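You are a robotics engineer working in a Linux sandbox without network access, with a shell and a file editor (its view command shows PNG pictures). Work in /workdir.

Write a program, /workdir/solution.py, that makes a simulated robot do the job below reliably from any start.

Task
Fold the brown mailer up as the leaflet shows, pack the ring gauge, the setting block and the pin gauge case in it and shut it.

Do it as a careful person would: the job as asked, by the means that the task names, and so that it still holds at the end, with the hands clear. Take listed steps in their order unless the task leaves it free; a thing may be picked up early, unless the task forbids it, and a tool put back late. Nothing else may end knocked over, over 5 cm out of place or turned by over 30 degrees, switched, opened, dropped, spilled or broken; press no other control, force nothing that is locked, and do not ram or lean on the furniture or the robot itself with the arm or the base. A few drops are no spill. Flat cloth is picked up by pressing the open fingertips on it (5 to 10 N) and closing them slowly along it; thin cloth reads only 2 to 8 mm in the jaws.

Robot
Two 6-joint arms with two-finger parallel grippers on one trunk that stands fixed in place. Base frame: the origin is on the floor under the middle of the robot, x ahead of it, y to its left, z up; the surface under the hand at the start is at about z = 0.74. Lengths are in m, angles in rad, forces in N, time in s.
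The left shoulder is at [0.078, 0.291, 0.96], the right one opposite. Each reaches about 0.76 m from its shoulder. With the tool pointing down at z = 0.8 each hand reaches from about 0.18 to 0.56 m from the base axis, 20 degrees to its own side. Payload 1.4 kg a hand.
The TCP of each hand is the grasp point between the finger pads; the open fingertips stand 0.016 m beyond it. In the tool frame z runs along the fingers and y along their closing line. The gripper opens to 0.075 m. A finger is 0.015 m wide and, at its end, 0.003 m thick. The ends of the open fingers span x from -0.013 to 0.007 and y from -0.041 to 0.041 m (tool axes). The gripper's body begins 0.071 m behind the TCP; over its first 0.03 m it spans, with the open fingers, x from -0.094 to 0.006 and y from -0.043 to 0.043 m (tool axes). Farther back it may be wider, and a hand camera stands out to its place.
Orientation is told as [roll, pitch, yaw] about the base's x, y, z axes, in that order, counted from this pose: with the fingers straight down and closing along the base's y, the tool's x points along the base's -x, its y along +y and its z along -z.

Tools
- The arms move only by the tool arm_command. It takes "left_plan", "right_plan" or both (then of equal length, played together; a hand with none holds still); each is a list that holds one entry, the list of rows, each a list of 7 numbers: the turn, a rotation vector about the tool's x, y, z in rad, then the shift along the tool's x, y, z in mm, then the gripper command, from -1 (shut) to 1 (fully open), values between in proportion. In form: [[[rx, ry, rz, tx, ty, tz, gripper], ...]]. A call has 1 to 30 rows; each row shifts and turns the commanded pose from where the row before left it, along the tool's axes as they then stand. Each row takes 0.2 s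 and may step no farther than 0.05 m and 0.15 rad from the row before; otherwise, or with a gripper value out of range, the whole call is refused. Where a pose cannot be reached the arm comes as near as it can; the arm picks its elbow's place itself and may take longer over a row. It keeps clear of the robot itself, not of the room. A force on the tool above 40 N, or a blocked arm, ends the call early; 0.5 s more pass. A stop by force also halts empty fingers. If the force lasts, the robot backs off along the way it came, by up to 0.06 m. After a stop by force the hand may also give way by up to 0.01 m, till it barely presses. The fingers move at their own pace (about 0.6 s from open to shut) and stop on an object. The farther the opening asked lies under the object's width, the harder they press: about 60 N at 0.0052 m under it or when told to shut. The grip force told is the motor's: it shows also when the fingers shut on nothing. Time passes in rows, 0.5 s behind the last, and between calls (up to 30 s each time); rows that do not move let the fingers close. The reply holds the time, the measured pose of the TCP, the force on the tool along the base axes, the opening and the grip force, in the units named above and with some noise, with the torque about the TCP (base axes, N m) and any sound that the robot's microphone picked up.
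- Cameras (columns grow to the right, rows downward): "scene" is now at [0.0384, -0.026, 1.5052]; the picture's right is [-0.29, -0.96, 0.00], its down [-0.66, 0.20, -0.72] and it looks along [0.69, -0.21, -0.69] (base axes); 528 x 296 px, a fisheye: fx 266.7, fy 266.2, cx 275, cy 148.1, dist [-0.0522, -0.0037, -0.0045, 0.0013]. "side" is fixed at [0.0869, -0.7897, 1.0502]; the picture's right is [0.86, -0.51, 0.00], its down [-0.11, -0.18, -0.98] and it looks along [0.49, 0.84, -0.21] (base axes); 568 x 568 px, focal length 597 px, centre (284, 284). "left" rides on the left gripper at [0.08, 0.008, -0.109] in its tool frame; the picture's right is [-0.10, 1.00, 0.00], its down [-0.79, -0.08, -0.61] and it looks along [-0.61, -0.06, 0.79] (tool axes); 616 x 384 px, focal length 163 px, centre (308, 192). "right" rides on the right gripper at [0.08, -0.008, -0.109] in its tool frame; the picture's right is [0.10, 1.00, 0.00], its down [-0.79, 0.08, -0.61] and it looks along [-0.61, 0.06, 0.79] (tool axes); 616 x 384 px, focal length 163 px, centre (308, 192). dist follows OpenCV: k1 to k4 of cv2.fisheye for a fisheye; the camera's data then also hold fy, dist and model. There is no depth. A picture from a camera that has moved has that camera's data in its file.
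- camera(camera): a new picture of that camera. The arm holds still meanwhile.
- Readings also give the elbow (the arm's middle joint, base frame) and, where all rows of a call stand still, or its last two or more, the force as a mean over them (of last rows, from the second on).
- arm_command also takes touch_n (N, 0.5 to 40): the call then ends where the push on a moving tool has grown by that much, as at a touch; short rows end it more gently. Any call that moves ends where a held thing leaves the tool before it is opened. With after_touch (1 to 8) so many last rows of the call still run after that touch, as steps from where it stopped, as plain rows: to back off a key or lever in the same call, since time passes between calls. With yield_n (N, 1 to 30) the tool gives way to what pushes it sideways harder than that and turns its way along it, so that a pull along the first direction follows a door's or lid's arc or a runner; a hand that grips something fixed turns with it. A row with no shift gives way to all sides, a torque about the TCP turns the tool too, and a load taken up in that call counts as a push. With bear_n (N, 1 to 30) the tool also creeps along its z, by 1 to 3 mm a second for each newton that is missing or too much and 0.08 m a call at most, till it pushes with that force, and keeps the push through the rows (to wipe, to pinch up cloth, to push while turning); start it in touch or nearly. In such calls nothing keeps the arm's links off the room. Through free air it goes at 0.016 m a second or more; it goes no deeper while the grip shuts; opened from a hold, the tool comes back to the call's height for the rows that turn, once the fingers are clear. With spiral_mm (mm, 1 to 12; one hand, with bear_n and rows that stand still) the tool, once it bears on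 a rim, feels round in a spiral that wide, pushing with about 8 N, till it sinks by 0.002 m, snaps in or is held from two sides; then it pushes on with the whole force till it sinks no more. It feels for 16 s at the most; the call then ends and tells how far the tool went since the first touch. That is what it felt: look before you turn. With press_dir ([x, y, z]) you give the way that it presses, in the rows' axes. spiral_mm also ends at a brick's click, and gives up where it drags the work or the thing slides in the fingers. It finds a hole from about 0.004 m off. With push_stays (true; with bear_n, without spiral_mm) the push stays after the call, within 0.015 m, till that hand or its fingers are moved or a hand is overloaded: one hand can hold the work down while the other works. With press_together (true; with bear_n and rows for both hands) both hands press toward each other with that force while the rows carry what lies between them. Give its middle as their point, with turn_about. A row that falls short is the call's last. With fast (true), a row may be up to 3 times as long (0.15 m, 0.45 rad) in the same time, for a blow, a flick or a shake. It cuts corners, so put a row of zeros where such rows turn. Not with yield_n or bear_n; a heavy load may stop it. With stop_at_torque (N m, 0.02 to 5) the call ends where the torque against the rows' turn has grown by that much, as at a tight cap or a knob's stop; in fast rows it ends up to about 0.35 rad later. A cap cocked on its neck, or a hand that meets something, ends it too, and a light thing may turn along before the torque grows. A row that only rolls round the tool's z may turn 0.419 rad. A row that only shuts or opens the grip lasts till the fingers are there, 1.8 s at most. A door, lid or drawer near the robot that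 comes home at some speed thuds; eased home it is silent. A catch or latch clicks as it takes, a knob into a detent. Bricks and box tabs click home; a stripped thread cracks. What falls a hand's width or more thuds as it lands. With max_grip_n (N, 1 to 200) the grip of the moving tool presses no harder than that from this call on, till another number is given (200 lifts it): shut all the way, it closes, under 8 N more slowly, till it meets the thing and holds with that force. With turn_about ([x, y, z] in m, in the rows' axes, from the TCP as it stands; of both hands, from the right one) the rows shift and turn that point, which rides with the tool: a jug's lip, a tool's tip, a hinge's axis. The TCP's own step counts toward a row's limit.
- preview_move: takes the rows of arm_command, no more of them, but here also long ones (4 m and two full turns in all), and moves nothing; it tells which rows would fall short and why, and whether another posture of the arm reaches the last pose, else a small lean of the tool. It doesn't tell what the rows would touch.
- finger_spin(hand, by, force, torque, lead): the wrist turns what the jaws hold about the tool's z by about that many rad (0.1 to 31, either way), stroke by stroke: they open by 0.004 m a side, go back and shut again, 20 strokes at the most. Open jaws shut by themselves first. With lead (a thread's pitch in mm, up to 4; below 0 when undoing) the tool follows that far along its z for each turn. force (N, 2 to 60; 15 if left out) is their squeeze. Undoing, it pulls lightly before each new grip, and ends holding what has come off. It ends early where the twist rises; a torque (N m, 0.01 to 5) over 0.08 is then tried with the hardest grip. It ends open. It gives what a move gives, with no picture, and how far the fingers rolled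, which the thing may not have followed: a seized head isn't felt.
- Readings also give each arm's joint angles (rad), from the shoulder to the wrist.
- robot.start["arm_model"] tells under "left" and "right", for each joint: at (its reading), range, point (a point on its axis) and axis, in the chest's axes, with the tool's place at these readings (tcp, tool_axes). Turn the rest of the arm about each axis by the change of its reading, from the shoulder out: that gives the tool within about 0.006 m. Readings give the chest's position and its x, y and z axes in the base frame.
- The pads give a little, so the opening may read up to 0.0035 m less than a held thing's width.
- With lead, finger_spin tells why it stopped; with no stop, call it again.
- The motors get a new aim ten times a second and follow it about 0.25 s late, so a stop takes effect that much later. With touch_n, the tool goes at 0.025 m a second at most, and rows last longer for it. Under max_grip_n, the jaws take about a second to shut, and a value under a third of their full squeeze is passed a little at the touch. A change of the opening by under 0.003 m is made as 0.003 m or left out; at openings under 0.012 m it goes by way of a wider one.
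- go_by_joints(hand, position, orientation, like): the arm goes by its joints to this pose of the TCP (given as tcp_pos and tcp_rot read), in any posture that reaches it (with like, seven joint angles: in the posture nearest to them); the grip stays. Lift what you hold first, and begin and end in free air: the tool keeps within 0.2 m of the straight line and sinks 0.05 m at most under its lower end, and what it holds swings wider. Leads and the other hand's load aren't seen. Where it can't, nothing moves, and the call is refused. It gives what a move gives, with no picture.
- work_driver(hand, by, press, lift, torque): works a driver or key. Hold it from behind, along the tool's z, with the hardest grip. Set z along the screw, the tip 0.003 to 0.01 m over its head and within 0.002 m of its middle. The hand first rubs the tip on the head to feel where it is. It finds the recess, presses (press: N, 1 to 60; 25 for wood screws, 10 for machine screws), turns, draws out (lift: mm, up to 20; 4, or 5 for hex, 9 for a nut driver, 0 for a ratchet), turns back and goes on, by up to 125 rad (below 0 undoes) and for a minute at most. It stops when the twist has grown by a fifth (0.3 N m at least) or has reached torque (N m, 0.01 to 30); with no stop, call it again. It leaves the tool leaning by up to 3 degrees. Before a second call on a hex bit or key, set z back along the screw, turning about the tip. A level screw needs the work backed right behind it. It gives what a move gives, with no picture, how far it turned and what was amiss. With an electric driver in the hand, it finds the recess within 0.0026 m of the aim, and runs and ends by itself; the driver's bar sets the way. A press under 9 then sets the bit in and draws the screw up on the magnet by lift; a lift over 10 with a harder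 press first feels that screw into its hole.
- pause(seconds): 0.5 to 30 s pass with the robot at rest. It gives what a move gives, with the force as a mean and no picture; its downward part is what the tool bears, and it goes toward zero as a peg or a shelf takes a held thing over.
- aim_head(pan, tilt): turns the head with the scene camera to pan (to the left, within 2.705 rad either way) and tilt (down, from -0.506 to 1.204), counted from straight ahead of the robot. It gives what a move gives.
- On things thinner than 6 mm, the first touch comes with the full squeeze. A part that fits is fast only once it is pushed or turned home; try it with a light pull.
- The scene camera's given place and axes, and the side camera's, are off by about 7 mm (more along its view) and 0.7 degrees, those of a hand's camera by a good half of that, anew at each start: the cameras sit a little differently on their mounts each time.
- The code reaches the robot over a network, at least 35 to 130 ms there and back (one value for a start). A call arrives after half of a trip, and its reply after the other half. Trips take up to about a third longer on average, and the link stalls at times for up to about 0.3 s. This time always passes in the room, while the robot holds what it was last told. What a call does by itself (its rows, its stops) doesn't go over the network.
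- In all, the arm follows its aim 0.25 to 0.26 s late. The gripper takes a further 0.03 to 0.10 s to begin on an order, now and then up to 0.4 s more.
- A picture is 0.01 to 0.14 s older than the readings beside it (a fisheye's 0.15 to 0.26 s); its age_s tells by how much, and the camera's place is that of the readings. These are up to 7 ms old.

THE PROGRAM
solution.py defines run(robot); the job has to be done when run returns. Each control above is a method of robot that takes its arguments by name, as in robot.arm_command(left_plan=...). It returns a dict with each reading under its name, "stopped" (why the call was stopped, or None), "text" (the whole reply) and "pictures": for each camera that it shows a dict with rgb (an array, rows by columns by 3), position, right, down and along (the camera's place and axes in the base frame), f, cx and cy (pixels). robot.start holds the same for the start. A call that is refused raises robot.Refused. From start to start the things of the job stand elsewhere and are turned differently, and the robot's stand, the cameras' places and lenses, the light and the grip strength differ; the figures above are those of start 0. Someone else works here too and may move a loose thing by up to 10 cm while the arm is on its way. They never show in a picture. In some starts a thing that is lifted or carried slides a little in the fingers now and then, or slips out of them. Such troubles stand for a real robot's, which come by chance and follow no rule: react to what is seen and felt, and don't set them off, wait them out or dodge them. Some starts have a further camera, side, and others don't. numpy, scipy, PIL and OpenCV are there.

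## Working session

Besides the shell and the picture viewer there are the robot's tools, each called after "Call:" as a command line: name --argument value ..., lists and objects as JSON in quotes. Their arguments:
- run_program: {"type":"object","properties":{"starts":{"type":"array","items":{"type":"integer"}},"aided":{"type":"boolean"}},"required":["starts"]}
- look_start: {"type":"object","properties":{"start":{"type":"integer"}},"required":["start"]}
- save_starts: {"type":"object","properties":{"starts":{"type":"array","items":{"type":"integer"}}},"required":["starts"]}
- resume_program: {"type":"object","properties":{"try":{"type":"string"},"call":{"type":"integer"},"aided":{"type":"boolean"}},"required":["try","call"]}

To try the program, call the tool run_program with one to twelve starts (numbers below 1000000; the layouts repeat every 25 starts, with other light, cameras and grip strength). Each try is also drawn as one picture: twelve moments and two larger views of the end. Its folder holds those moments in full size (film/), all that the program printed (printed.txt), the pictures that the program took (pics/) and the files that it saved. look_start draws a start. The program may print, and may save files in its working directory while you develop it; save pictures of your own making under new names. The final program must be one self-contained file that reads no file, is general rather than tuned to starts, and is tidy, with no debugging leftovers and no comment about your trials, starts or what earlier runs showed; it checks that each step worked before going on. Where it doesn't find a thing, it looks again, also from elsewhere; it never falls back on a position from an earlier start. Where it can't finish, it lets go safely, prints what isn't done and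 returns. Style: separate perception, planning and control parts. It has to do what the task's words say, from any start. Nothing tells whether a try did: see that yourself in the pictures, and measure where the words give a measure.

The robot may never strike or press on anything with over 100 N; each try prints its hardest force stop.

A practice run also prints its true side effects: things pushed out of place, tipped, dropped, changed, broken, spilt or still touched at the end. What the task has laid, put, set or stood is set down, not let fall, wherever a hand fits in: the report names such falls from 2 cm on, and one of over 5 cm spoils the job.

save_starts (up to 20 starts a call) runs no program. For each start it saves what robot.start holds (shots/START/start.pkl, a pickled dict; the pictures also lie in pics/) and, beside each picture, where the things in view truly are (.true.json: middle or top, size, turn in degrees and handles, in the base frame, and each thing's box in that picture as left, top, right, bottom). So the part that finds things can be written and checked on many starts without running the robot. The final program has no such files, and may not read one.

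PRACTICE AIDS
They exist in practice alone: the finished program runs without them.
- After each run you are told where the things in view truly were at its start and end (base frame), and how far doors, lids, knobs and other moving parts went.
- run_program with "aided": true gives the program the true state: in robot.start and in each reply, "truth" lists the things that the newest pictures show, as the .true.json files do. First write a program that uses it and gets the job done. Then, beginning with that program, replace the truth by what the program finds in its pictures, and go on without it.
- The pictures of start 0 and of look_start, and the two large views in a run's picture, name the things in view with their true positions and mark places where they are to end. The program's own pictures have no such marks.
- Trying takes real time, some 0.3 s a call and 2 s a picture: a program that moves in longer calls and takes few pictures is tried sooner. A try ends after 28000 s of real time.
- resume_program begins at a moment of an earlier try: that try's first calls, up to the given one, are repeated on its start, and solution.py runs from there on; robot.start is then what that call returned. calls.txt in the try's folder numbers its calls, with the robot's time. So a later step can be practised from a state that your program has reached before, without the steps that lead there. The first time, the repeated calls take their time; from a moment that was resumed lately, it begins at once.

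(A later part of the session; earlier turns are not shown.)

```bash
cd /workdir; cat src/f_job.py
```

```text
# ----------------------------------------------------------------------------------------------------------------
# The job
# ----------------------------------------------------------------------------------------------------------------

TABLE = flat_frame(0, 0, 0)
HEAD_TILT = 1.1
TRIES, MISHAPS = 5, 10
UPRIGHT = {'front': (90, 55, 100), 'back': (90, 55, 100)}


class Job:
    """Does the steps in their order, looks after each, and repeats one that did not work."""

    def __init__(self, robot):
        self.robot, self.calibration = robot, Calibration()
        self.hands = Hands(robot, self.calibration)
        self.box = self.bench = self.places = self.place = self.held = self.lid = None
        self.angles, self.gauges, self.mishaps = dict(FLAT), {}, 0
        self.glimpses = {name: [] for name in GAUGES}

    def steps(self):
        return [('find the mailer', self.survey),
                ('clear the gauges out of the way', self.clear_table),
                ('raise the back wall', self.raise_back),
                ('raise the front wall', self.raise_front),
                ('crease the back wall', self.crease_back),
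                ('fold the ears in', self.fold_all_ears),
                ('stand the back wall upright', self.clamp_back_wall),
                ('bend the lid out of the way', self.bend_lid_back),
                ('lock the left side wall', lambda: self.roll_side('left', lambda: self.hold('right', 'side'))),
                ('lock the right side wall', lambda: self.roll_side('right', lambda: self.clamp_side_wall('left'))),
                ('press the left side wall home', self.seat_left_wall),
                *((f'pack the {name}', lambda name=name: self.pack(name)) for name in GAUGES),
                ('fold the left wing in', self.hold_lid),
                ('fold the right wing in', self.fold_right_wing),
                ('fold the tuck flap', self.fold_tuck),
                ('shut the lid', self.shut_lid)]

    # --- looking

    def picture(self, camera):
        reply = self.robot.camera(camera=camera)
        return self.calibration.correct(Picture(camera, reply['pictures'][camera], {**self.hands.reply, **reply}))

    def look(self, expected=None):
        """Measures the box frame, and the folds that expected names, each with its likely angle and its range."""
        expected = expected or {}
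        pictures = [self.picture(camera) for camera in ('scene', *(SIDE if expected else ()))]
        self.angles.update({name: likely for name, (likely, _, _) in expected.items()})
        self.box, self.angles = track_mailer(pictures, self.box, self.angles, {n: e[1:] for n, e in expected.items()})

    def gauge_picture(self, camera, name, inside=False):
        """A picture in which the mailer and the other gauges count as hidden; inside, the mailer's floor does not."""
        picture = self.picture(camera)
        picture.robot += mailer_parts(self.box, self.angles, FLAT if inside else PANELS) + [self.bench.leaflet()]
        picture.robot += [(frame, GAUGES[other].margin) for other, frame in self.gauges.items() if other != name]
        return picture

    def seek_on_bench(self, name, camera, passed_over=()):
        picture = self.gauge_picture(camera, name)
        picture.robot += [(frame, GAUGES[name].margin) for frame in passed_over]
        return find_gauge(picture, name, self.bench.area(), 0.56)

    def seek_in_tray(self, name, camera):
        x, y, _ = self.box.p
        return find_gauge(self.gauge_picture(camera, name, True), name, (x - 48, x + 48, y - 85, y + 85), 0.45, True)

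    def sightings(self, name, tray):
        """What one view after another finds of a gauge. The hands' far views come last, and tell each place once."""
        for posture, hand in zip((PARK, LOOK_OUT), SIDE):
            self.attempt(lambda: self.both(TABLE, [posture]))
            yield tray and self.seek_in_tray(name, 'scene') or self.seek_on_bench(name, 'scene')
            if tray:
                self.do(hand, [Stroke(30, OVER_TRAY)])
                found = self.seek_in_tray(name, hand)
                self.do(hand, [Stroke(30, OVER_TRAY[:1])])
                yield found
        for posture, hand in product((PARK, LOOK_OUT), SIDE):
            self.attempt(lambda: self.both(TABLE, [posture]))
            found = self.seek_on_bench(name, hand, self.glimpses[name])
            self.glimpses[name] += [found] if found else []
            yield found

    def locate(self, name, tray=False):
        """Seeks a gauge all over the bench, and in the tray if there is one."""
        found = next(filter(None, self.sightings(name, tray)), None)
        if not found:
            raise Trouble(f'the {name} is nowhere to be seen')
        self.gauges[name] = found

    # --- acting

    def do(self, hand, strokes):
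        self.hands.perform(hand, self.box, strokes)

    def both(self, frame, ways, step=30):
        self.hands.move({hand: [way.for_hand(hand).out_of(frame) for way in ways] for hand in SIDE}, step)

    def each(self, ways, step):
        """Moves both hands together, each through its own waypoints in the box frame."""
        self.hands.move({hand: [way.for_hand(hand).out_of(self.box) for way in ways[hand]] for hand in SIDE}, step)

    def in_box(self, hand):
        """A hand's waypoint in the box frame, told for the left hand."""
        return self.hands.aim(hand).out_of(self.box.inverse()).for_hand(hand)

    def hold(self, hand, where):
        """Holds the blank down with one hand, after dragging it back if it has strayed."""
        self.drag_to(self.place, 3)
        if self.held != (hand, where):
            self.let_go()
            self.held = hand, where
            self.do(hand, plan_hold(HOLDS[where]))

    def let_go(self):
        if not self.held:
            return
        (hand, where), self.held = self.held, None
        if where == 'wing':
            self.do(hand, plan_wing_release(self.lid) + plan_wing_trim(self.lid))
            self.look({'left wing': (90, 30, 130)})
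        else:
            self.do(hand, (plan_release if where in HOLDS else plan_unclamp)(self.in_box(hand)))
            self.look({'front': (84, 55, 95), 'back': (82, 55, 95), 'lid': (-18, -40, 10)} if where == 'ears' else None)

    def count(self, mishap):
        self.mishaps += 1
        if self.mishaps > MISHAPS:
            raise Trouble(f'too much went wrong; at last {mishap}')
        print('Trying again:', mishap)

    def recover(self):
        """Puts back a held gauge and takes both hands off the work, last the one that holds the mailer down."""
        if self.hands.carrying:
            name, hand, at = self.hands.carrying
            with suppress(Trouble):
                high = self.hands.aim(hand).shifted(0, 0, 110 - self.hands.tip(hand)[2])
                self.hands.move({hand: [high, at.opened(high.width).shifted(0, 0, 100)]}, 20)
                self.set_down(name, hand, at, (50, 20, 5), 24)
        self.held = self.hands.carrying = None
        x, y, _ = self.box.p if self.box else (0, 0, 0)
        for hand in sorted(SIDE, key=lambda hand: self.hands.aim(hand).force.any()):
            with suppress(Trouble):
                self.hands.back_off(hand)
            with suppress(Trouble):
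                self.hands.perform(hand, flat_frame(max(x, 300), y, 0), [Stroke(30, [STANDBY])])

    def attempt(self, action):
        """Does an action, and tells whether it went without a mishap."""
        try:
            action()
        except Mishap as mishap:
            self.count(mishap)
            self.recover()
            return False
        return True

    def insist(self, action, expected, done):
        """Repeats an action until the pictures show what it is meant to do."""
        for _ in range(TRIES):
            self.attempt(action)
            self.look(expected)
            if done():
                return
        seen = ''.join(f', {name} at {self.angles[name]:.0f}' for name in expected)
        raise Trouble(f'{TRIES} tries did not do it{seen}')

    def drag_to(self, goal, slack=1.4):
        def drag():
            holds = {hand: drag_hold(hand, self.box) for hand in SIDE}
            self.hands.move({hand: [hold.pressing(0, 0, 0).shifted(0, 0, z) for z in (90, 5)]
                             for hand, hold in holds.items()})
            self.hands.move({hand: [hold] for hand, hold in holds.items()}, 5)
            for _ in range(8):
                before = self.hands.tips()
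                self.hands.move(drag_leg({hand: self.hands.aim(hand) for hand in SIDE}, before, self.box, goal), 5)
                self.box = dragged = carried_along(self.box, before, self.hands.tips())
                self.look()
                if close_together(self.box, goal, 1) or not close_together(self.box, dragged, 7):
                    break
            resting = {hand: self.hands.aim(hand)._replace(tip=tip, force=NO_FORCE)
                       for hand, tip in self.hands.tips().items()}
            self.hands.move({hand: [resting[hand].shifted(0, 0, z) for z in (0, 8, 40, 90)] for hand in SIDE}, 12)
            self.both(goal, [STANDBY])
        self.place = goal
        if not close_together(self.box, goal, slack):
            self.let_go()
            self.insist(drag, {}, lambda: close_together(self.box, goal, slack))

    # --- getting ready

    def seek_blank(self):
        """Gives a picture of the head camera and the rough frame of the flat blank in it."""
        for posture in (PARK, LOOK_OUT):
            self.both(TABLE, [posture])
            overview = self.picture('scene')
            blank = find_blank(overview)
            if blank:
                return overview, blank
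        raise Trouble('the blank is nowhere to be seen')

    def survey(self):
        """Finds the blank and the bench, and calibrates both arms against the blank's outline."""
        self.robot.aim_head(pan=0, tilt=HEAD_TILT)
        overview, self.box = self.seek_blank()
        for _ in range(TRIES):
            self.calibration.forget()
            self.box = self.calibration.learn(overview, self.box)
            middle = work_places(find_bench(overview, self.box))[0].p[1]
            above = flat_frame(np.clip(self.box.p[0], 345, 390), middle, 0)
            for hand in SIDE:
                for view in CALIBRATION_WAYS:
                    self.hands.perform(hand, above, [Stroke(30, [view] * 2)])
                    self.box = self.calibration.learn(self.picture(hand), self.box)
                self.hands.perform(hand, TABLE, [Stroke(30, [PARK])])
            overview, blank = self.seek_blank()
            if self.calibration.sound() and close_together(blank, self.box, 3):
                self.bench = find_bench(overview, self.box)
                self.places = work_places(self.bench)
                return
            self.box = blank
        raise Trouble('the hand cameras do not make out the blank')

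    def clear_table(self):
        for name in ('pin gauge case', 'setting block', 'ring gauge'):
            self.locate(name)
        in_the_way = folding_space(self.box, self.places)
        for _, name in product(range(TRIES), GAUGES):
            if in_the_way(name, self.gauges[name].p):
                self.attempt(lambda: self.shift_gauge(name, in_the_way))
                self.locate(name)
        self.look()

    # --- folding the tray

    def raise_back(self):
        def lift_wing():
            self.hold('right', 'lid')
            self.do('left', plan_wing_lift(self.angles['left wing']))

        def lift_back():
            if self.angles['left wing'] < 12:
                self.insist(lift_wing, {'left wing': (24, 0, 45)}, lambda: self.angles['left wing'] >= 12)
            self.hold('right', 'base against the back' if self.box.p[0] > 295 else 'base near the beam')
            self.do('left', plan_back_lift())

        def bend_back():
            self.place = flat_frame(max(self.place.p[0], 300), self.place.p[1], 0)
            self.hold('right', 'side')
            self.do('left', plan_back_crease(self.angles['back'], False))
        self.drag_to(self.places[0])
        self.insist(lift_back, {'back': (45, 0, 70), 'lid': (0, -10, 40), 'left wing': (24, 0, 45)},
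                    lambda: self.angles['back'] > 22)
        self.insist(bend_back, {'back': (62, 30, 85), 'lid': (0, -10, 40)}, lambda: self.angles['back'] > 45)

    def raise_front(self):
        def lift():
            self.drag_to(self.place, 3)
            self.let_go()
            self.look({'back': (52, 25, 80)})
            back, hold = self.angles['back'], HOLDS['base against the front']
            self.do('right', plan_front_wait())
            self.do('left', plan_rock(back, self.angles['front']))
            self.do('right', [Stroke(5, [under_front(24)])])
            self.do('left', [Stroke(5, [on_lid(back + 8)])] + plan_hold(hold)[:1])
            self.held = 'left', 'base against the front'
            self.each({'left': [hold], 'right': [under_front(24, inward=4, lift=3.5)]}, 10)
            self.do('right', plan_front_lift())

        def crease():
            self.hold('right', 'side')
            self.do('left', plan_front_crease(self.angles['front']))
        self.drag_to(self.places[1])
        self.insist(lift, {'front': (40, 0, 70)}, lambda: self.angles['front'] > 22)
        self.insist(crease, {'front': (70, 20, 100)}, lambda: self.angles['front'] > 55)

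    def crease_back(self):
        def crease():
            self.hold('right', 'side')
            self.do('left', plan_back_crease(self.angles['back'], True))
        self.insist(crease, {'back': (80, 40, 105), 'lid': (0, -10, 40), 'left wing': (19, 0, 60)},
                    lambda: self.angles['back'] > 62)

    def fold_ears(self, hand):
        for end, wall in ((1, 'back'), (-1, 'front')):
            def fold():
                self.hold(OTHER[hand], 'side')
                self.do(hand, plan_ear(end))
            ear = f'{hand} {wall} ear'
            if self.angles[ear] < 75:
                self.insist(fold, {wall: (70, 40, 100), ear: (92, 0, 130)}, lambda: self.angles[ear] > 75)

    def fold_all_ears(self):
        """A left wing that stands high is in the hand's way; it can be bent back only once the back wall is held."""
        if self.angles['left wing'] > 23:
            self.fold_ears('right')
            self.bend_lid_back()
        for hand in SIDE:
            self.fold_ears(hand)

    def clamp_back_wall(self):
        """Leaves the right hand holding the back wall upright by its ear."""
        def clamp():
            self.hold('left', 'side')
            self.do('right', plan_back_upright() + plan_front_upright() + plan_ear_clamp())
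            self.do('left', plan_release(self.in_box('left')))
            self.held = 'right', 'ears'
        if self.held != ('right', 'ears') or self.angles['back'] < 83:
            self.insist(clamp, UPRIGHT, lambda: self.held and self.angles['back'] > 83)

    def clamp_side_wall(self, hand):
        """Leaves a hand holding the tray by its finished side wall."""
        if self.held != (hand, 'wall'):
            self.do(hand, plan_wall_clamp())
            self.let_go()
            self.held = hand, 'wall'

    def put_tray_back(self):
        """Draws a tray that has strayed back to its place, by the side wall that is farther from the robot."""
        def drag():
            hand = 'left' if flat_pose(self.box)[2] < 0 else 'right'
            self.clamp_side_wall(hand)
            free = self.in_box(hand).pressing(0, 0, 0)
            self.do(hand, [Stroke(6, [free])])
            self.box = self.place
            self.do(hand, [Stroke(6, [free] * 2)])
            self.let_go()
        if not close_together(self.box, self.place, 4):
            self.insist(drag, {}, lambda: close_together(self.box, self.place, 4))

    def bend_lid_back(self):
        def bend():
            self.clamp_back_wall()
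            if self.angles['left wing'] > 10:
                self.do('left', plan_lid_push(142, 125, 110))
            self.do('left', plan_lid_push(10, 140, 122))
        self.insist(bend, {'back': (91, 60, 95), 'lid': (-15, -30, 20), 'left wing': (2, -25, 40)},
                    lambda: self.angles['back'] > 83 and self.angles['lid'] < -6 and self.angles['left wing'] < 14)

    def press_ridge(self, hand):
        """Presses a rolled side wall down, harder each time, until both of its tabs have clicked, and once more."""
        self.hands.arms[hand].contact = RIDGE_CONTACT
        pressing = False
        for force in RIDGE_FORCES:
            locked = self.hands.clicks >= 2
            try:
                self.do(hand, ([] if pressing else plan_ridge_press()) + plan_ridge_cycle(force))
                pressing = True
            except Mishap as mishap:
                self.count(mishap)
                pressing = False
            if locked:
                break
        self.do(hand, plan_ridge_release())
        self.hands.arms[hand].contact = FINGERTIP

    def roll_side(self, hand, steady):
        outer, ridge, inner = (f'{hand} {part}' for part in ('outer', 'ridge', 'inner'))

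        def curl():
            steady()
            self.do(hand, plan_curl(side_edge_height(hand, self.angles)))

        def roll():
            steady()
            self.hands.clicks = 0
            self.do(hand, plan_roll())
            self.press_ridge(hand)
        self.insist(curl, {inner: (20, 0, 60), ridge: (10, 0, 40)}, lambda: side_edge_height(hand, self.angles) > 25)
        self.insist(roll, {outer: (90, 0, 95), ridge: (90, 0, 100), inner: (90, 0, 120)},
                    lambda: self.hands.clicks >= 2)
        square = outer, ridge, inner, f'{hand} front ear', f'{hand} back ear'
        self.angles.update(dict.fromkeys(square, 90), front=87, back=87)

    def seat_left_wall(self):
        """The wall that was locked first goes further down once the other one holds the ears square."""
        def press():
            self.clamp_side_wall('left')
            self.do('right', plan_wall_clamp())
            self.held = 'right', 'wall'
            self.do('left', plan_unclamp(self.in_box('left'))[:1])
            self.press_ridge('left')
        self.attempt(press)

    # --- packing

    def surroundings(self):
        return Surroundings(self.bench, self.box, self.angles, self.gauges)

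    def take(self, name, leans):
        """Grips a gauge and lifts it a little. Gives the grasp, or None if the gauge cannot be reached so."""
        confirmed = None
        for _ in range(2 * TRIES):
            grasp = self.surroundings().grasp(name, leans)
            if not grasp:
                return None
            hand, at = grasp.hand, grasp.way
            self.hands.move({hand: [hover(at, 130), hover(at, 60)]})
            x, y, _ = self.gauges[name].p
            seen = find_gauge(self.gauge_picture(hand, name), name, (x - 30, x + 30, y - 30, y + 30), 0.42) or confirmed
            if seen:
                self.gauges[name] = seen
                again = self.surroundings().grasp(name, leans)
                if not again or again.hand != hand or np.trace(again.way.R.T @ at.R) < 2.8:
                    self.hands.move({hand: [hover(at, 130)]})
                    continue
                grasp, at = again, again.way
                shut = GAUGES[name].width - 10
                self.hands.follow({hand: [hover(at, 30), at.shifted(0, 0, 6), at]}, 10)
                down = self.hands.aim(hand)
                closed = down.opened(shut)
                self.hands.move({hand: [down.opened(shut + 10), closed, closed, closed, closed.shifted(0, 0, 12)]}, 5)
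                if self.hands.grips(hand, GAUGES[name].width):
                    self.hands.carrying = name, hand, at
                    return grasp
                self.hands.move({hand: [closed, down]}, 6)
            self.hands.move({hand: [hover(at, 130)]})
            self.locate(name)
            confirmed = np.linalg.norm(self.gauges[name].p - [x, y, 0]) < 8 and self.gauges[name]
        raise Trouble(f'the {name} could not be gripped')

    def carry(self, grasp, ways):
        """Lifts a gripped gauge just clear of the others and takes it through some waypoints."""
        hand, width = grasp.hand, self.hands.aim(grasp.hand).width
        self.hands.follow({hand: [grasp.way.opened(width).shifted(0, 0, CARRY_HEIGHT)] * 2}, 10, UP)
        sag = self.hands.aim(hand).tip[2] - self.hands.tip(hand)[2]
        self.hands.move({hand: [way.opened(width).shifted(0, 0, sag) for way in ways]}, 15)

    def set_down(self, name, hand, at, heights, gap):
        """Lowers a held gauge until it bears on what is under it, and opens the jaws by a gap."""
        at = at.opened(GAUGES[name].width - 10)
        self.hands.follow({hand: [at.shifted(0, 0, z) for z in heights]}, 10)
        down = self.hands.aim(hand).shifted(0, 0, -heights[-1])
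        self.hands.move({hand: [down.pressing(0, 0, -3)]}, 3)
        self.hands.carrying = None
        free = down.opened(GAUGES[name].width + gap)._replace(tip=self.hands.tip(hand) + UP)
        self.hands.move({hand: [down, free, free]}, 3)
        self.hands.move({hand: [free.shifted(0, 0, 25), free.shifted(0, 0, 105)]}, 10)

    def shift_gauge(self, name, in_the_way):
        """Moves a gauge, low over the table, to a free place within easy reach."""
        grasp = self.take(name, (-12, 0, 12, PACKING_LEAN, 36, 46))
        if grasp:
            at = self.surroundings().parking_way(name, grasp, in_the_way)
            self.carry(grasp, [at.shifted(0, 0, CARRY_HEIGHT)])
            self.set_down(name, grasp.hand, at, (20, 5), 24)

    def pack(self, name):
        def put_in():
            grasp = self.take(name, (PACKING_LEAN,))
            if not grasp:
                return self.shift_gauge(name, folding_space(self.box, [self.box] * 2))
            hand, at = grasp.hand, slot_way(name, self.box)
            beside = at.shifted(*(self.box.R[:, 1] * (SIDE[hand] * 215 - SLOTS[name])))
            self.carry(grasp, [beside.shifted(0, 0, CARRY_HEIGHT), beside.shifted(0, 0, 95), at.shifted(0, 0, 95)])
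            self.set_down(name, hand, at, (85, 50, 18, 5), 6)
            self.do(hand, [Stroke(30, [STANDBY.shifted(0, -25, 20)])])
        self.attempt(self.let_go)
        self.put_tray_back()
        for _ in range(TRIES + 2):
            self.locate(name, tray=True)
            if lies_in_tray(self.gauges[name], self.box):
                return
            self.attempt(put_in)
        raise Trouble(f'the {name} could not be packed')

    # --- shutting

    def pinch_wing(self, hand):
        """Folds a wing flat against the lid while the other hand, which holds the lid, pushes back."""
        self.do(hand, plan_wing_approach(self.lid))
        ways = [way.for_hand(hand).out_of(self.box) for way in wing_fold_ways(self.lid)]
        holder = self.hands.aim(OTHER[hand])
        pushing_back = [holder.pressing(*(holder.force - 0.6 * way.force)) for way in ways]
        self.hands.move({hand: ways, OTHER[hand]: pushing_back}, 6)

    def hold_lid(self):
        """Leaves the left hand holding the open lid, with the left wing folded against it."""
        def pinch():
            self.let_go()
            self.put_tray_back()
            self.both(self.box, [STANDBY])
            self.look({'lid': (-16, -35, 10), 'tuck': (0, -20, 30)})
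            self.lid = np.clip(self.angles['lid'], -14, -6)
            self.do('right', plan_tuck_clamp(self.lid, self.angles))
            self.hands.confirm_card('right', 1)
            self.look({'lid': (self.lid, -25, 10), 'tuck': (14, -10, 30)})
            self.pinch_wing('left')
            self.hands.confirm_card('left', 2)
            self.do('left', [Stroke(4, [bearing(wing_way(self.lid, 180), 14)])])
            self.do('right', plan_tuck_unclamp(self.lid))
            self.held, self.angles['left wing'] = ('left', 'wing'), 172
        if self.held != ('left', 'wing'):
            self.insist(pinch, {'lid': (-14, -25, 10)}, lambda: self.held)

    def fold_right_wing(self):
        """Folds the wing a little past square, where it keeps the tuck flap from being folded too far."""
        def fold():
            self.hold_lid()
            self.pinch_wing('right')
            self.robot.pause(seconds=3)
            self.do('right', plan_wing_release(self.lid) + [Stroke(30, [STANDBY])])
        self.insist(fold, {'lid': (-14, -25, 10), 'right wing': (95, 0, 130)}, lambda: self.angles['right wing'] > 89)

    def fold_tuck(self):
        """Leaves the right hand astride the lid and its folded tuck flap."""
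        def fold():
            self.hold_lid()
            self.do('right', plan_tuck_fold(self.lid))
        self.insist(fold, {'lid': (-14, -25, 10), 'tuck': (112, 0, 130)},
                    lambda: self.held and self.angles['tuck'] > 85)
        self.let_go()

    def shut_lid(self):
        def press_again():
            self.do('right', plan_lid_approach() + plan_lid_press())
        shut = {'lid': (90, 20, 95), 'tuck': (90, 40, 120)}
        self.attempt(lambda: self.do('right', plan_lid_swing(self.lid) + plan_lid_press()))
        self.look(shut)
        if self.angles['lid'] < 85:
            self.insist(press_again, shut, lambda: self.angles['lid'] >= 85)


def run(robot):
    job = Job(robot)
    steps = job.steps()
    for number, (name, step) in enumerate(steps):
        try:
            step()
        except Exception as trouble:
            print(f'Could not {name}: {trouble}. Not done:', '; '.join(name for name, _ in steps[number:]))
            with suppress(robot.Refused):
                job.recover()
            return
    print('The mailer is folded, packed and shut.')
```

```bash
cd /workdir; cat src/e_control.py src/d_plan2.py
```

```text
# ----------------------------------------------------------------------------------------------------------------
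# Control
# ----------------------------------------------------------------------------------------------------------------

JOINT_FRICTION = vec(0.3, 0.95, 0.75, 0.75, 0.6, 0.45)      # degrees that a joint trails its command
JOINT_STIFFNESS = vec(76, 76, 76, 11, 11.5, 10)             # N m per rad
ROW_SHIFT, ROW_TURN, CALL_ROWS = 49, 0.147, 30


class Arm:
    """Turns the true poses wanted of one hand into rows for its soft, slightly misread joints."""

    def __init__(self, hand, calibration, reply):
        self.hand, self.calibration = hand, calibration
        self.contact = FINGERTIP
        self.restart(reply, 1000 * reply[hand + '_width'])

    @property
    def offsets(self):
        return self.calibration.offsets[self.hand]

    def true_tcp(self, reply):
        return forward(self.hand, read_joints(reply, self.hand) + self.offsets)

    def restart(self, reply, width):
        """Takes the measured pose as the commanded one, as the robot does after a stop."""
        tcp = self.true_tcp(reply)
        self.command = read_tcp(reply, self.hand)
        self.aim = Way(tcp.point(FINGERTIP), tcp.R, width)
        self.lead = np.zeros(6)

    def give(self, q, force):
        """How far the joints give under a force at the point of contact."""
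        if not force.any():
            return np.zeros(6)
        tip = forward(self.hand, q).point(self.contact)
        levers = [(forward(self.hand, q + 0.01 * e).point(self.contact) - tip) / np.radians(0.01) for e in np.eye(6)]
        return np.degrees(np.array(levers) @ force / 1000 / JOINT_STIFFNESS)

    def row(self, way):
        q = way.joints(self.hand)[0]
        self.lead = np.clip(self.lead + 2 * (q - self.aim.joints(self.hand)[0]), -JOINT_FRICTION, JOINT_FRICTION)
        step = self.command.inverse().then(forward(self.hand, q - self.offsets + self.lead + self.give(q, way.force)))
        spin = Rotation.from_matrix(step.R).as_rotvec()
        part = 1 / max(1, np.linalg.norm(step.p) / ROW_SHIFT, np.linalg.norm(spin) / ROW_TURN)
        self.command, self.aim = self.command.then(nudge(part * np.r_[step.p, np.degrees(spin)])), way
        return [float(v) for v in (*(part * spin), *(part * step.p), np.clip(2 * way.width / OPEN - 1, -1, 1))]


class Hands:
    """Moves both hands along waypoints in the table frame."""

    def __init__(self, robot, calibration):
        self.robot, self.reply = robot, robot.start
        self.arms = {hand: Arm(hand, calibration, self.reply) for hand in SIDE}
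        self.carrying = None
        self.clicks = 0

    def aim(self, hand):
        return self.arms[hand].aim

    def tip(self, hand):
        return self.arms[hand].true_tcp(self.reply).point(FINGERTIP)

    def tips(self):
        return {hand: self.tip(hand) for hand in SIDE}

    def width(self, hand):
        return 1000 * self.reply[hand + '_width']

    def grips(self, hand, width):
        return abs(self.width(hand) + 1 - width) < 5 and self.reply[hand + '_grip_force'] > 10

    def confirm_card(self, hand, layers):
        if not (layers - 0.7) * CARD < self.width(hand) < (layers + 2) * CARD:
            raise Mishap('the fingers missed the card')

    def sample(self, goals, step):
        """Splits a list of goals, each with a waypoint for every moving hand, into steps of one row."""
        last = {hand: self.aim(hand) for hand in goals[0]}
        path = []
        for goal in goals:
            goal, count = {hand: way.within_reach(hand) for hand, way in goal.items()}, 1
            for hand in goal:
                a, b = last[hand], goal[hand]
                spin = np.degrees(Rotation.from_matrix(a.R.T @ b.R).magnitude())
                count = max(count, np.linalg.norm(b.tip - a.tip) / step, spin / min(6, 2 + step / 4),
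                            np.linalg.norm(b.force - a.force) / 3, abs(b.width - a.width) / step / 2)
            count = int(np.ceil(count - 1e-6))
            path += [{hand: last[hand].toward(goal[hand], (i + 1) / count).within_reach(hand) for hand in goal}
                     for i in range(count)]
            last = goal
        return path

    def move(self, ways, step=30, grip=None):
        """Passes the waypoints of one or both hands together, at most step mm a row. The other hand keeps pressing."""
        path = self.sample([dict(zip(ways, goal)) for goal in zip(*ways.values())], step)
        holding = {hand: self.aim(hand) for hand in SIDE if hand not in ways and self.aim(hand).force.any()}
        for _ in range(len(path) // CALL_ROWS + 12):
            try:
                done = self.play(path[:CALL_ROWS], {'max_grip_n': grip} if grip else {})
            finally:
                if any(not self.aim(hand).force.any() for hand in holding):
                    self.play(self.sample([holding], 10)[:CALL_ROWS], {})
            if done == len(path):
                return
            path = self.sample(path[done:], step)
        raise Mishap('the hand is held up')

    def play(self, path, options):
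        """Makes one call and tells how many of its rows are done. A stop slackens both arms."""
        plans = {hand + '_plan': [[self.arms[hand].row(point[hand]) for point in path]] for hand in path[0]}
        self.reply = self.robot.arm_command(**plans, **options)
        self.clicks += self.reply['text'].count('click')
        unreached = re.search(r'out of reach.*', self.reply['text'])
        stopped = self.reply['stopped'] or unreached and unreached.group()
        if not stopped:
            return len(path)
        row = re.search(r'row (\d+)', stopped)
        done = int(row.group(1)) if row else len(path)
        for hand in SIDE:
            self.restart(hand, path[done - 1].get(hand, self.aim(hand)).width)
        short = re.search(r'short by ([\d.]+) m and ([\d.]+) rad', stopped)
        if short and float(short.group(1)) < 0.0065 and float(short.group(2)) < 0.06:
            return done
        if 'left the tool' not in stopped:
            raise Mishap('a move fell short: ' + stopped)
        if self.carrying:
            (name, _, _), self.carrying = self.carrying, None
            raise Mishap(f'the {name} slipped out of the fingers')
        return done

    def restart(self, hand, width):
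        """Commands the pose that a hand is in, since a stop leaves its command unknown."""
        reply = self.reply
        self.arms[hand].restart(reply, width)
        with suppress(self.robot.Refused):
            self.reply = self.robot.go_by_joints(hand=hand, position=list(reply[hand + '_tcp_pos']),
                                                 orientation=list(reply[hand + '_tcp_rot']),
                                                 like=list(reply[hand + '_joint angles']))

    def follow(self, ways, step, axes=(1, 1, 1)):
        """Like move, but adds to each waypoint what the tip missed the ones before by."""
        bias = {hand: np.zeros(3) for hand in ways}
        for goal in zip(*ways.values()):
            self.move({hand: [way.shifted(*bias[hand])] for hand, way in zip(ways, goal)}, step)
            for hand, way in zip(ways, goal):
                bias[hand] += 0.8 * (way.tip - self.tip(hand)) * axes
                bias[hand] /= max(1, np.linalg.norm(bias[hand]) / 22)

    def perform(self, hand, frame, strokes):
        """Plays strokes that are told for the left hand in a frame."""
        for stroke in strokes:
            self.move({hand: [way.for_hand(hand).out_of(frame) for way in stroke.ways]}, stroke.step, stroke.grip)
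            if stroke.stray and np.linalg.norm(self.tip(hand) - self.aim(hand).tip) > stroke.stray:
                raise Mishap('the finger slipped off the card')
            if stroke.dwell:
                self.robot.pause(seconds=stroke.dwell)

    def back_off(self, hand):
        """Stops pressing, opens the jaws and draws the fingers out the way they point."""
        arm = self.arms[hand]
        arm.contact, tcp = FINGERTIP, arm.true_tcp(self.reply)
        here = Way(tcp.point(FINGERTIP), tcp.R, arm.aim.width)
        pinching = arm.aim.width < 1 < self.width(hand)
        width = OPEN if self.width(hand) > 1.5 * CARD else 4 * CARD
        free = here.opened(width).shifted(0, 0, (width - self.width(hand)) / 2 * abs(tcp.R[2, 1]))
        self.move({hand: [here, free]}, 8, 200)
        if here.tip[2] < 120 or pinching:
            away = free.shifted(*(-45 * tcp.R[:, 2]))
            self.move({hand: [away, away.shifted(0, 0, max(0, 120 - away.tip[2]))]}, 12)


# ----------------------------------------------------------------------------------------------------------------
# Planning: taking, moving and packing the gauges, in the table frame
# ----------------------------------------------------------------------------------------------------------------

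PACKING_LEAN = 24       # the lean at which the hand fits into the open box
CARRY_HEIGHT = 30       # clear of the other gauges
SLOTS = {'setting block': -4, 'ring gauge': 47, 'pin gauge case': -50}
OVER_TRAY = [way((-10, 200, 140), (120, 20, 10), OPEN), way((-5, -25, 125), (90, 12, 10), OPEN)]

# way is the waypoint at the gauge, with open jaws; shift is how far from its middle the gauge is taken.
Grasp = namedtuple('Grasp', 'hand way lean shift')


def grasp_way(name, place, heading, lean, shift=0):
    axes = turn(2, heading) @ attitude(180, 0, lean)
    tip = vec(*place[:2], 4 + PAD * abs(sin(lean))) - shift * vec(cos(heading), sin(heading), 0)
    return Way(tip, axes, min(GAUGES[name].width + 30, OPEN))


def hover(way, distance):
    return way.shifted(*(distance * (UP - way.R[:, 2]) / 2))


class Surroundings(namedtuple('Surroundings', 'bench box angles gauges')):
    """What the hands have to keep clear of."""

    def room(self, hand, way):
        """How far a waypoint is from the arm's limits and from obstacles, in degrees or mm."""
        q, margin = way.joints(hand)
        if margin < 0:
            return margin
        corners = [frame.point(solid.corners) for frame, solid in robot_solids(hand, q, way.width, True)]
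        points = np.vstack([(c[:, None] + c).reshape(-1, 3) / 2 for c in corners[:5]] + corners[6:])
        high = points[points[:, 2] > 25]
        frames = panel_frames(self.box, self.angles)
        mailer = min(panel.solid.distance(frames[name].local(high)).min() for name, panel in PANELS.items())
        board = LEAFLET.distance(self.bench.leaflet()[0].local(points))
        return min(margin, BEAM.distance(points).min() + 5, mailer, board.min() + 10,
                   self.bench.left + 15 - points[:, 1].max())

    def finger_room(self, name, way):
        fingers = way.tip + np.outer([-1, 1], way.R[:, 1]) * (way.width / 2 + 2)
        return min([GAUGES[other].solid.distance(frame.local(fingers * [1, 1, 0] + 8 * UP)).min() + 3
                    for other, frame in self.gauges.items() if other != name] + [99])

    def grasp(self, name, leans):
        """The best way to take a gauge with one of these leans, or None."""
        gauge, frame = GAUGES[name], self.gauges[name]
        long = gauge.length > gauge.width
        headings = flat_pose(frame)[2] + np.arange(0, 360, 180 if long else 20)
        shifts = {0, long * (len(leans) > 1) * 0.3 * gauge.length}
        options = []
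        for hand, heading, lean, shift in product(SIDE, headings, leans, shifts):
            way = grasp_way(name, frame.p, heading, lean, shift)
            if way.joints(hand)[1] > 3:
                room = min(self.room(hand, way), self.room(hand, hover(way, 60)), self.finger_room(name, way))
                across = SIDE[hand] * self.box.local(frame.p)[1] < 0
                cost = abs(lean - 12) / 10 + shift / 5 + (1 - cos(heading)) * 2 + 10 * across
                options.append((min(room, 20) - cost, room, Grasp(hand, way, lean, shift)))
        options = [option for option in options if option[1] > 4]
        return max(options, key=lambda option: option[0])[2] if options else None

    def parking_way(self, name, grasp, in_the_way):
        """Where to set a held gauge down so that it is out of the way and easy to take again."""
        bench, hand = self.bench, grasp.hand
        area = max(bench.near + 70, 330), bench.far - 50, bench.right + 100, bench.left - 70
        places = table_grid(*area, 20).reshape(-1, 3)
        free = ~in_the_way(name, places, 20) & (SIDE[hand] * self.box.local(places)[:, 1] > 0)
        for other, frame in self.gauges.items():
            free &= (other == name) | (np.linalg.norm(places - frame.p, axis=1) > 100)
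        places = places[free]
        for place in places[np.argsort(np.linalg.norm(places - self.gauges[name].p, axis=1))]:
            heading = atan2(*(place - shoulder(hand))[1::-1])
            ways = [grasp_way(name, place, heading, lean, grasp.shift) for lean in (grasp.lean, PACKING_LEAN)]
            if all(self.room(hand, hover(way, distance)) > 12 for way in ways for distance in (0, 60)):
                return ways[0]
        raise Trouble(f'there is no free place for the {name}')


def folding_space(box, places):
    """A test for places on the table that the blank or the hands pass while the mailer is folded."""
    first, last = places
    path = [flat_frame(*pose) for pose in np.linspace(flat_pose(box), flat_pose(first), 5)]
    zones = [(first, rectangle(140, 290, 0, 260)), (last, rectangle(-140, 140, -305, 305))]
    zones += [(frame, rectangle(-65, 65, -260, 260)) for frame in places]

    def in_the_way(name, points, margin=0):
        distances = [blank_distance(frame.local(points)) for frame in path]
        distances += [Solid.prism(zone, -999, 999).distance(frame.local(points)) for frame, zone in zones]
        return np.min(distances, 0) < GAUGES[name].length / 2 + 8 + margin
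    return in_the_way


def lies_in_tray(frame, box):
    return (np.abs(box.local(frame.p)[:2]) < [HINGE_X, WALL_Y]).all()


def slot_way(name, box):
    """The waypoint at which a held gauge lies in its place in the box."""
    y = SLOTS[name]
    tip = (0, y, 4 + PAD * sin(PACKING_LEAN) + CARD)
    return way(tip, (180, -y / 8, PACKING_LEAN), GAUGES[name].width - 10).out_of(box)
```

```bash
cd /workdir; cat dev/hooks.py dev/x_roll.py dev/s.sh dev/l.sh; cat src/b_model.py; ls runs | tail -20
```

```text
# ---- development hooks (never part of the final program) ----
import pickle, glob, os, sys, time, traceback
FINE = False; RENAMED = {'fold the right ears in': 'fold the ears in'}
LOG = open('log.txt', 'w')
def say(*a): print(*a, file=LOG, flush=True)
TRUE = {'front wall': 'front', 'back wall': 'back', 'lid': 'lid', 'tuck flap': 'tuck'}
SHORT = {'front': 'F', 'back': 'B', 'lid': 'Lid', 'tuck': 'T'}
for _s in SIDE:
    for _t, _n, _k in [('front ear', 'front ear', 'fe'), ('back ear', 'back ear', 'be'), ('outer wall', 'outer', 'o'), ('wall top', 'ridge', 't'), ('inner wall', 'inner', 'i'), ('lid wing', 'wing', 'w')]:
        TRUE[f'{_s} {_t}'] = f'{_s} {_n}'; SHORT[f'{_s} {_n}'] = _s[0].upper() + _k
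def things(tr): return tr['things'] if isinstance(tr, dict) else tr
def ints(v): return '(' + ' '.join('%.0f' % (x + 0.0) for x in np.round(v) + 0.0) + ')'
def enc(v):
    if isinstance(v, tuple) and hasattr(v, '_fields'): return ('@', type(v).__name__, [enc(x) for x in v])
    if isinstance(v, dict): return {k: enc(x) for k, x in v.items()}
    if isinstance(v, (list, tuple)): return type(v)(enc(x) for x in v)
    return v
def dec(v):
    if isinstance(v, tuple) and len(v) == 3 and isinstance(v[0], str) and v[0] == '@': return globals()[v[1]](*[dec(x) for x in v[2]])
    if isinstance(v, dict): return {k: dec(x) for k, x in v.items()}
    if isinstance(v, (list, tuple)): return type(v)(dec(x) for x in v)
    return v
def fields(o, skip): return {k: enc(v) for k, v in o.__dict__.items() if k not in skip and not callable(v)}

class Spy:
    def __init__(s, robot):
        s.robot, s.start, s.Refused = robot, robot.start, robot.Refused
        s.n = 0; s.ang = {}; s.when = {}; s.true = None; s.items = {}; s.G = None; s.shown = {}; s.pics = []; s.job = None; s.z = (0, 0)
        s.see(robot.start)
    def pose(s): return flat_pose((s.G or TABLE).then(flat_frame(*s.true)))
    def item(s, name):
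        t = s.items[name]; return (s.G or TABLE).then(Frame(to_table(t['centre']) - [0, 0, 8], turn(2, t['yaw'])))
    def see(s, r):
        if not r.get('truth'): return ''
        T = {t['name']: t for t in things(r['truth'])}; out = []
        for n, k in TRUE.items():
            if 'brown mailer ' + n in T: s.ang[k] = T['brown mailer ' + n]['now']; s.when[k] = s.n
        s.items.update({n: T[n] for n in GAUGES if n in T})
        m = T.get('brown mailer'); now = {SHORT[k]: ('%.1f' % v if FINE else '%.0f' % (round(v) + 0.0)) for k, v in s.ang.items()}
        if m:
            s.true = vec(m['centre'][0] * 1000, m['centre'][1] * 1000, (m['yaw'] + 180) % 180 - 90)
            now['box'] = ints(s.pose()) + ('' if m['tilt'] < 1 else 't%.0f' % m['tilt'])
        now.update({n.split()[0]: ints([*s.item(n).p, t['yaw'], t['tilt']]) for n, t in s.items.items()})
        out = ['%s=%s' % (k, v) for k, v in now.items() if s.shown.get(k, '0') != v]; s.shown = now
        return '   >> ' + ' '.join(out) if out else ''
    def __getattr__(s, name):
        def call(**k):
            try: r = getattr(s.robot, name)(**k)
            except s.Refused as e: say('!! refused', name, e); raise
            finally: s.n += 1
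            news = s.see(r); s.last = r
            if name == 'arm_command':
                line = ''
                for h in SIDE:
                    if h + '_plan' in k:
                        A = s.job.hands.arms[h]; box = s.job.box or TABLE; tip = A.true_tcp(r).point(FINGERTIP)
                        tilt = np.degrees(Rotation.from_matrix(box.R.T @ A.true_tcp(r).R @ A.aim.R.T @ box.R).as_rotvec())
                        line += ' | %s%d %s e%s F%s w%.0f' % (h[0], len(k[h + '_plan'][0]), ints(box.local(A.aim.tip)), ints((tip - A.aim.tip) @ box.R), ints(r[h + '_wrist_force']), 1000 * r[h + '_width']) + (' a' + ints(tilt) if np.abs(tilt).max() > 2.5 else '')
                say('#%d' % s.n + line + news)
                odd = [l for l in r['text'].split('\n') if l and not l.startswith(('time', 'left_', 'right_', 'chest', 'head pan', 'left joints', 'right joints', 'truth', 'stops so far'))]
                if odd or r['stopped']: say('!! #%d' % s.n, [o[:140] for o in odd])
            elif name == 'camera':
                if news: say('#%d pic %s' % (s.n, k['camera']) + news)
                s.pics.append(dict(n=s.n, cam=k['camera'], pic=r['pictures'][k['camera']], reply={a: b for a, b in {**s.job.hands.reply, **r}.items() if a != 'pictures'}))
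            return r
        return call

class DevJob(Job):
    def __init__(s, robot):
        super().__init__(robot); robot.job = s; s.looks = []
    def survey(s):
        super().survey(); spy = s.robot
        if spy.true is not None: spy.G = s.box.then(flat_frame(*spy.true).inverse())
        say('* blank', ints(flat_pose(s.box)), 'bench', ints(s.bench), 'places', *[ints(flat_pose(p)) for p in s.places], 'offsets', *[ints(o) for o in s.calibration.offsets.values()])
    def look(s, expected=None, **k):
        spy = s.robot; before = dict(box=enc(s.box), angles=dict(s.angles), expected=expected, first=len(spy.pics), kw=k); t = time.time()
        result = super().look(expected, **k); line = '* look #%d %.0fs' % (spy.n, time.time() - t)
        if spy.true is not None:
            line += ' box %s err%s' % (ints(spy.pose()), ints(flat_pose(s.box) - spy.pose()))
            line += ''.join(' %s=%.0f/%s' % (SHORT[n], s.angles[n], '%.0f' % spy.ang.get(n, 0) + '?' * (spy.when.get(n, 0) < spy.n - 2)) for n in FLAT if n in (expected or {}) or abs(s.angles[n] - spy.ang.get(n, 0)) > 8)
            s.looks.append(dict(before, last=len(spy.pics), pose=spy.pose(), true=dict(spy.ang), fresh=[n for n in FLAT if spy.when.get(n, 0) >= spy.n - 2], n=spy.n, step=s.step_name, items={n: enc(spy.item(n)) for n in spy.items}))
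            if USE_TRUTH: s.box = flat_frame(*spy.pose()); s.angles.update({n: a for n, a in spy.ang.items() if spy.when[n] >= spy.n - 2})
        else: line += ' box %s' % ints(flat_pose(s.box)) + ''.join(' %s=%.0f' % (SHORT[n], s.angles[n]) for n in expected or {})
        say(line); return result
    def locate(s, name, *a, **k):
        result = super().locate(name, *a, **k); spy = s.robot
        if name in spy.items and name in s.gauges: say('* locate', name, ints(flat_pose(s.gauges[name])), 'err', ints((flat_pose(s.gauges[name]) - flat_pose(spy.item(name)) + [0, 0, 90]) % [1e9, 1e9, 180] * [0, 0, 1] - [0, 0, 90] + (s.gauges[name].p - spy.item(name).p) * [1, 1, 0]))
        return result
    def seek_in_tray(s, name, camera):
        found = super().seek_in_tray(name, camera); spy = s.robot
        if found or camera != 'scene': say('* tray', camera, name, found and ints(flat_pose(s.box.inverse().then(found))), 'true', name in spy.items and ints(flat_pose(flat_frame(*spy.pose()).inverse().then(spy.item(name)))))
        return found
    def state(s):
        spy = s.robot
        return dict(job=fields(s, ('robot', 'calibration', 'hands', 'looks')), cal=fields(s.calibration, ('sights',)), hands=fields(s.hands, ('robot', 'reply', 'arms')),
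                    arms={h: fields(A, ('calibration',)) for h, A in s.hands.arms.items()}, spy=fields(spy, ('robot', 'start', 'Refused', 'pics', 'job', 'last')),
                    time=s.hands.reply['time'], q=np.r_[s.hands.reply['left_joint angles'], s.hands.reply['right_joint angles']])
    def restore(s, st):
        s.__dict__.update(dec(st['job'])); s.calibration.__dict__.update(dec(st['cal'])); s.hands.__dict__.update(dec(st['hands'])); s.robot.__dict__.update(dec(st['spy']))
        for h, A in s.hands.arms.items(): A.__dict__.update(dec(st['arms'][h]))

_print = print
def print(*a, **k):
    _print(*a, **k)
    if 'file' not in k: say('* PRINT', *a)

def run(robot):
    spy = Spy(robot); job = DevJob(spy); states = []; first = 0; t0 = time.time()
    if robot.start['time'] > 0:
        q = np.r_[robot.start['left_joint angles'], robot.start['right_joint angles']]
        for f in sorted(glob.glob('/workdir/runs/*/marks.pkl'))[::-1]:
            found = [st for st in pickle.load(open(f, 'rb')) if abs((st['time'] or robot.start['time']) - robot.start['time']) < 15 and np.abs(st['q'] - q).max() < 0.004]
            if found: job.restore(found[-1]); first = [n for n, _ in job.steps()].index(RENAMED.get(found[-1]['done'], found[-1]['done'])) + 1; say('* restored', f, first); break
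        else: raise RuntimeError('no state')
    try:
        for name, step in [('experiment', lambda: experiment(job))] if 'experiment' in globals() else job.steps()[first:]:
            job.step_name = name; say('* == %s (resume at %d; %.0f s real)' % (name, spy.n, time.time() - t0))
            try: step()
            except (Trouble, robot.Refused) as trouble:
                print(f'Could not {name}: {trouble}'); job.picture('scene'); job.give_up() if hasattr(job, 'give_up') else job.recover(); return
            states.append(dict(job.state(), done=name))
            if name == STOP_AFTER: break
        print('DONE')
    except Exception: say('* CRASH', traceback.format_exc()); raise
    finally:
        say('* end', spy.n, ' '.join('%s=%.0f' % (SHORT[k], v) for k, v in spy.ang.items()))
        pickle.dump(states, open('marks.pkl', 'wb'))
        pickle.dump(dict(pics=spy.pics, looks=job.looks, cal=fields(job.calibration, ('sights',))), open('looks.pkl', 'wb'))
TRIES, MISHAPS = 3, 2
FINE = True
def start_job(robot, marks, done, box, **angles):
    spy = Spy(robot); job = DevJob(spy)
    st = [s for s in pickle.load(open(marks, 'rb')) if s['done'] == done][-1]
    job.restore(st); spy.shown = {}; spy.n = 0; spy.when = {}; spy.ang = {}; job.step_name = 'x'
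    job.box = flat_frame(*box); job.angles.update(angles); job.held = None
    for hand in SIDE: job.hands.restart(hand, job.hands.width(hand))
    return job
def slow(job, hand, strokes, n=2):
    for st in strokes:
        for i in range(0, len(st.ways), n):
            job.do(hand, [st._replace(ways=st.ways[i:i + n])])
def run(robot):
    job = start_job(robot, '/workdir/runs/126_start105/marks.pkl', 'bend the lid out of the way', (383, -81, 1.2), **{'left inner': 22, 'left ridge': 9})
    job.held = 'right', 'side'
    job.do('right', plan_hold(HOLDS['side'])[1:])
    job.do('left', plan_roll()); job.do('left', WALL_LET_GO + plan_ridge_release()[1:])
    job.look({'left outer': (0, 0, 95), 'left ridge': (10, 0, 60), 'left inner': (30, 0, 70)})
    job.hold('right', 'floor')
    slow(job, 'left', plan_side_crease())
    job.hold('right', 'side')
    job.look({'left outer': (25, 0, 95), 'left ridge': (10, 0, 60), 'left inner': (30, 0, 70)})
    r = plan_roll(); job.do('left', r[:2]); slow(job, 'left', r[2:3], 4); job.do('left', r[3:] + WALL_LET_GO); job.hands.clicks = 0
    job.press_ridge('left')
    job.look({'left outer': (90, 0, 95), 'left ridge': (90, 0, 100), 'left inner': (90, 0, 120)})
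    say('* end', job.robot.ang)
#!/bin/bash
# s.sh RUN: one-glance summary of all starts of a run
for d in /workdir/runs/$1_start*; do echo "== $(basename $d): $(grep -c 'click' $d/log.txt) click calls; ridge cycles $(awk '/== lock the left/{k=1} /== lock the right/{k=2} /38 -?110 17.*w1[5-9] /{n[k]++} END{print n[1] "," n[2]}' $d/log.txt)"
grep -E '^(\* (PRINT|CRASH|end|tray)|!! )' $d/log.txt | grep -v -e "heard: click" -e "PRINT DONE" | sed -E 's/; the commanded.*//; s/ (L|R)(fe|be|o)=(89|90)//g' | cut -c1-150; done
#!/bin/bash
# l.sh RUN START [from to]: brief log, or all lines of calls from..to
d=$(ls -d /workdir/runs/$1_start$2)
if [ -z "$3" ]; then grep -E '^(\*|!!)' $d/log.txt | cut -c1-220; else awk -v a=$3 -v b=$4 '{ if (match($0,/^#[0-9]+/)) n=substr($0,2,RLENGTH-1)+0; if (n>=a && n<=b) print }' $d/log.txt | cut -c1-260; fi


# ----------------------------------------------------------------------------------------------------------------
# Shapes of the mailer, the gauges, the leaflet and the robot, as convex solids
# ----------------------------------------------------------------------------------------------------------------

CARD = 2.8
HINGE_Z = CARD / 2
GAUGE_HEIGHT = 16


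class Solid(namedtuple('Solid', 'corners planes')):
    """A convex body: its corners, and the planes n.x + d = 0 that bound it."""

    @staticmethod
    def around(corners):
        corners = np.array(corners, float)
        return Solid(corners, np.unique(ConvexHull(corners).equations.round(5), axis=0))

    @staticmethod
    def prism(outline, low, high):
        return Solid.around([(x, y, z) for x, y in outline for z in (low, high)])

    def distance(self, points):
        """How far points lie outside (near corners a little too low)."""
        return (points @ self.planes[:, :3].T + self.planes[:, 3]).max(-1)


def rectangle(x0, x1, y0, y1):
    return [(x0, y0), (x1, y0), (x1, y1), (x0, y1)]


def circle(x, radius, corners=12):
    return [(x + radius * cos(a), radius * sin(a)) for a in np.arange(0, 360, 360 / corners)]


Panel = namedtuple('Panel', 'parent hinge axis outline solid')


def cut_blank():
    """The panels of the flat blank. Each turns about a hinge on its parent, positive toward the box's inside."""
    tuck = [(253.5, 88), (303, 88), (316, 83), (321, 70)]
    panels = {'base': (None, (0, 0), (1, 0), rectangle(-61.5, 61.5, -103.3, 103.3)),
              'front': ('base', (-61.5, 0), (0, 1), rectangle(-134.5, -61.5, -100, 100)),
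              'back': ('base', (61.5, 0), (0, -1), rectangle(61.5, 134.6, -100, 100)),
              'lid': ('back', (134.6, 0), (0, -1), rectangle(134.6, 253.5, -92, 92)),
              'tuck': ('lid', (253.5, 0), (0, -1), tuck + [(x, -y) for x, y in tuck[::-1]])}
    ear = [(63.5, 100), (134.5, 100), (131.5, 136), (117, 159.5), (67, 159.5), (63.5, 156)]
    wing = [(136.5, 92), (246, 92), (223, 157.5), (189, 157.5), (165, 142), (148, 124), (140, 111), (136.5, 100)]
    for hand, s in SIDE.items():
        for name, parent, outline in (
                ('front ear', 'front', [(-x, y) for x, y in ear]), ('back ear', 'back', ear), ('wing', 'lid', wing),
                ('outer', 'base', rectangle(-63, 63, 103.3, 176.3)),
                ('ridge', f'{hand} outer', rectangle(-60, 60, 176.3, 183.1)),
                ('inner', f'{hand} ridge', [(-59.5, 183.1), (59.5, 183.1), (55.5, 254), (-55.5, 254)])):
            panels[f'{hand} {name}'] = (parent, (0, s * outline[0][1]), (s, 0), [(x, s * y) for x, y in outline])
    return {name: Panel(parent, vec(*hinge, HINGE_Z), vec(*axis, 0), np.array(outline), Solid.prism(outline, 0, CARD))
            for name, (parent, hinge, axis, outline) in panels.items()}


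PANELS = cut_blank()
FLAT = {name: 0.0 for name in PANELS if name != 'base'}


def panel_frames(box, angles):
    frames = {'base': box}
    for name in FLAT:
        panel = PANELS[name]
        fold = cv2.Rodrigues(np.radians(angles[name]) * panel.axis)[0]
        frames[name] = frames[panel.parent].then(Frame(panel.hinge - fold @ panel.hinge, fold))
    return frames


def blank_distance(points):
    """How far points on the table, in the box frame, lie outside the flat blank."""
    return np.min([panel.solid.distance(points * [1, 1, 0] + [0, 0, HINGE_Z]) for panel in PANELS.values()], 0)


def blank_outline(spacing=5):
    """Points along the cut edge of the flat blank, with their outward directions."""
    points, normals = [], []
    for panel in PANELS.values():
        for a, b in zip(panel.outline, np.roll(panel.outline, -1, 0)):
            count = int(np.linalg.norm(b - a) / spacing)
            normal = vec(b[1] - a[1], a[0] - b[0], 0) / np.linalg.norm(b - a)
            points += [vec(*(a + (b - a) * (k + 0.5) / count), CARD) for k in range(count)]
            normals += [normal * np.sign(normal[:2] @ (a - panel.outline.mean(0)))] * count
    points, normals = np.array(points), np.array(normals)
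    free = blank_distance(points + 6 * normals) > 3
    return points[free], normals[free]


OUTLINE, OUTWARD = blank_outline()

Gauge = namedtuple('Gauge', 'length width solid margin')


def gauge(length, width, outline):
    solid = Solid.prism(outline, 0, GAUGE_HEIGHT)
    return Gauge(length, width, solid, Solid.around(solid.corners * [1 + 12 / length, 1 + 12 / width, 1.1]))


GAUGES = {'setting block': gauge(60, 28, rectangle(-30, 30, -14, 14)), 'ring gauge': gauge(52, 52, circle(0, 26.3, 16)),
          'pin gauge case': gauge(85, 40, rectangle(-42.5, 42.5, -20, 20))}
HALO = Solid.prism(circle(0, 70, 8), 0, GAUGE_HEIGHT).corners

TABLE_WIDTH = 1200
LEAFLET = Solid.around([(x, y, z) for x, z in ((0, 0), (170, 295), (250, 0)) for y in (-225, 225)])

FINGER = Solid.around([(x, y, z) for x, thick, z in ((8, 4, 17), (-8, 4, 17), (8, 24, -64), (-92, 24, -64),
                                                     (-92, 24, -52), (-36, 9, -16)) for y in (-1, thick)])
HAND_BODY = [Solid.prism(rectangle(-96, 8, -46, 46), -92, -66), Solid.prism(circle(-44, 34), -200, -88)]
HAND_CAMERA = Solid.prism(rectangle(-15, 100, -24, 24), -140, -98)
LINK_SOLIDS = [Solid.prism(circle(0, 50, 8), -45, length + 45) for length in LINKS[1:]]
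BEAM = Solid.prism(rectangle(-100, 165, -420, 420), 100, 160)


def robot_solids(hand, q, width, with_camera):
    """One arm as a list of frames and solids."""
    tcp, ends = forward(hand, q), skeleton(hand, q)
    parts = [(tcp.then(Frame(vec(0, s * width / 2, 0), np.diag([1, s, 1]))), FINGER) for s in (1, -1)]
    parts += [(tcp, solid) for solid in HAND_BODY + [HAND_CAMERA] * with_camera]
    for a, b, solid in zip(ends, ends[1:], LINK_SOLIDS):
        along = b - a
        axes = turn(2, atan2(along[1], along[0])) @ turn(1, atan2(np.hypot(*along[:2]), along[2]))
        parts.append((Frame(a, axes), solid))
    return parts
123_start74
124_start25
125_start100
125_start101
125_start102
125_start103
125_start104
125_start105
125_start106
125_start107
125_start108
125_start109
125_start110
125_start111
126_start102
126_start103
126_start105
126_start110
127_start105
128_start105
```

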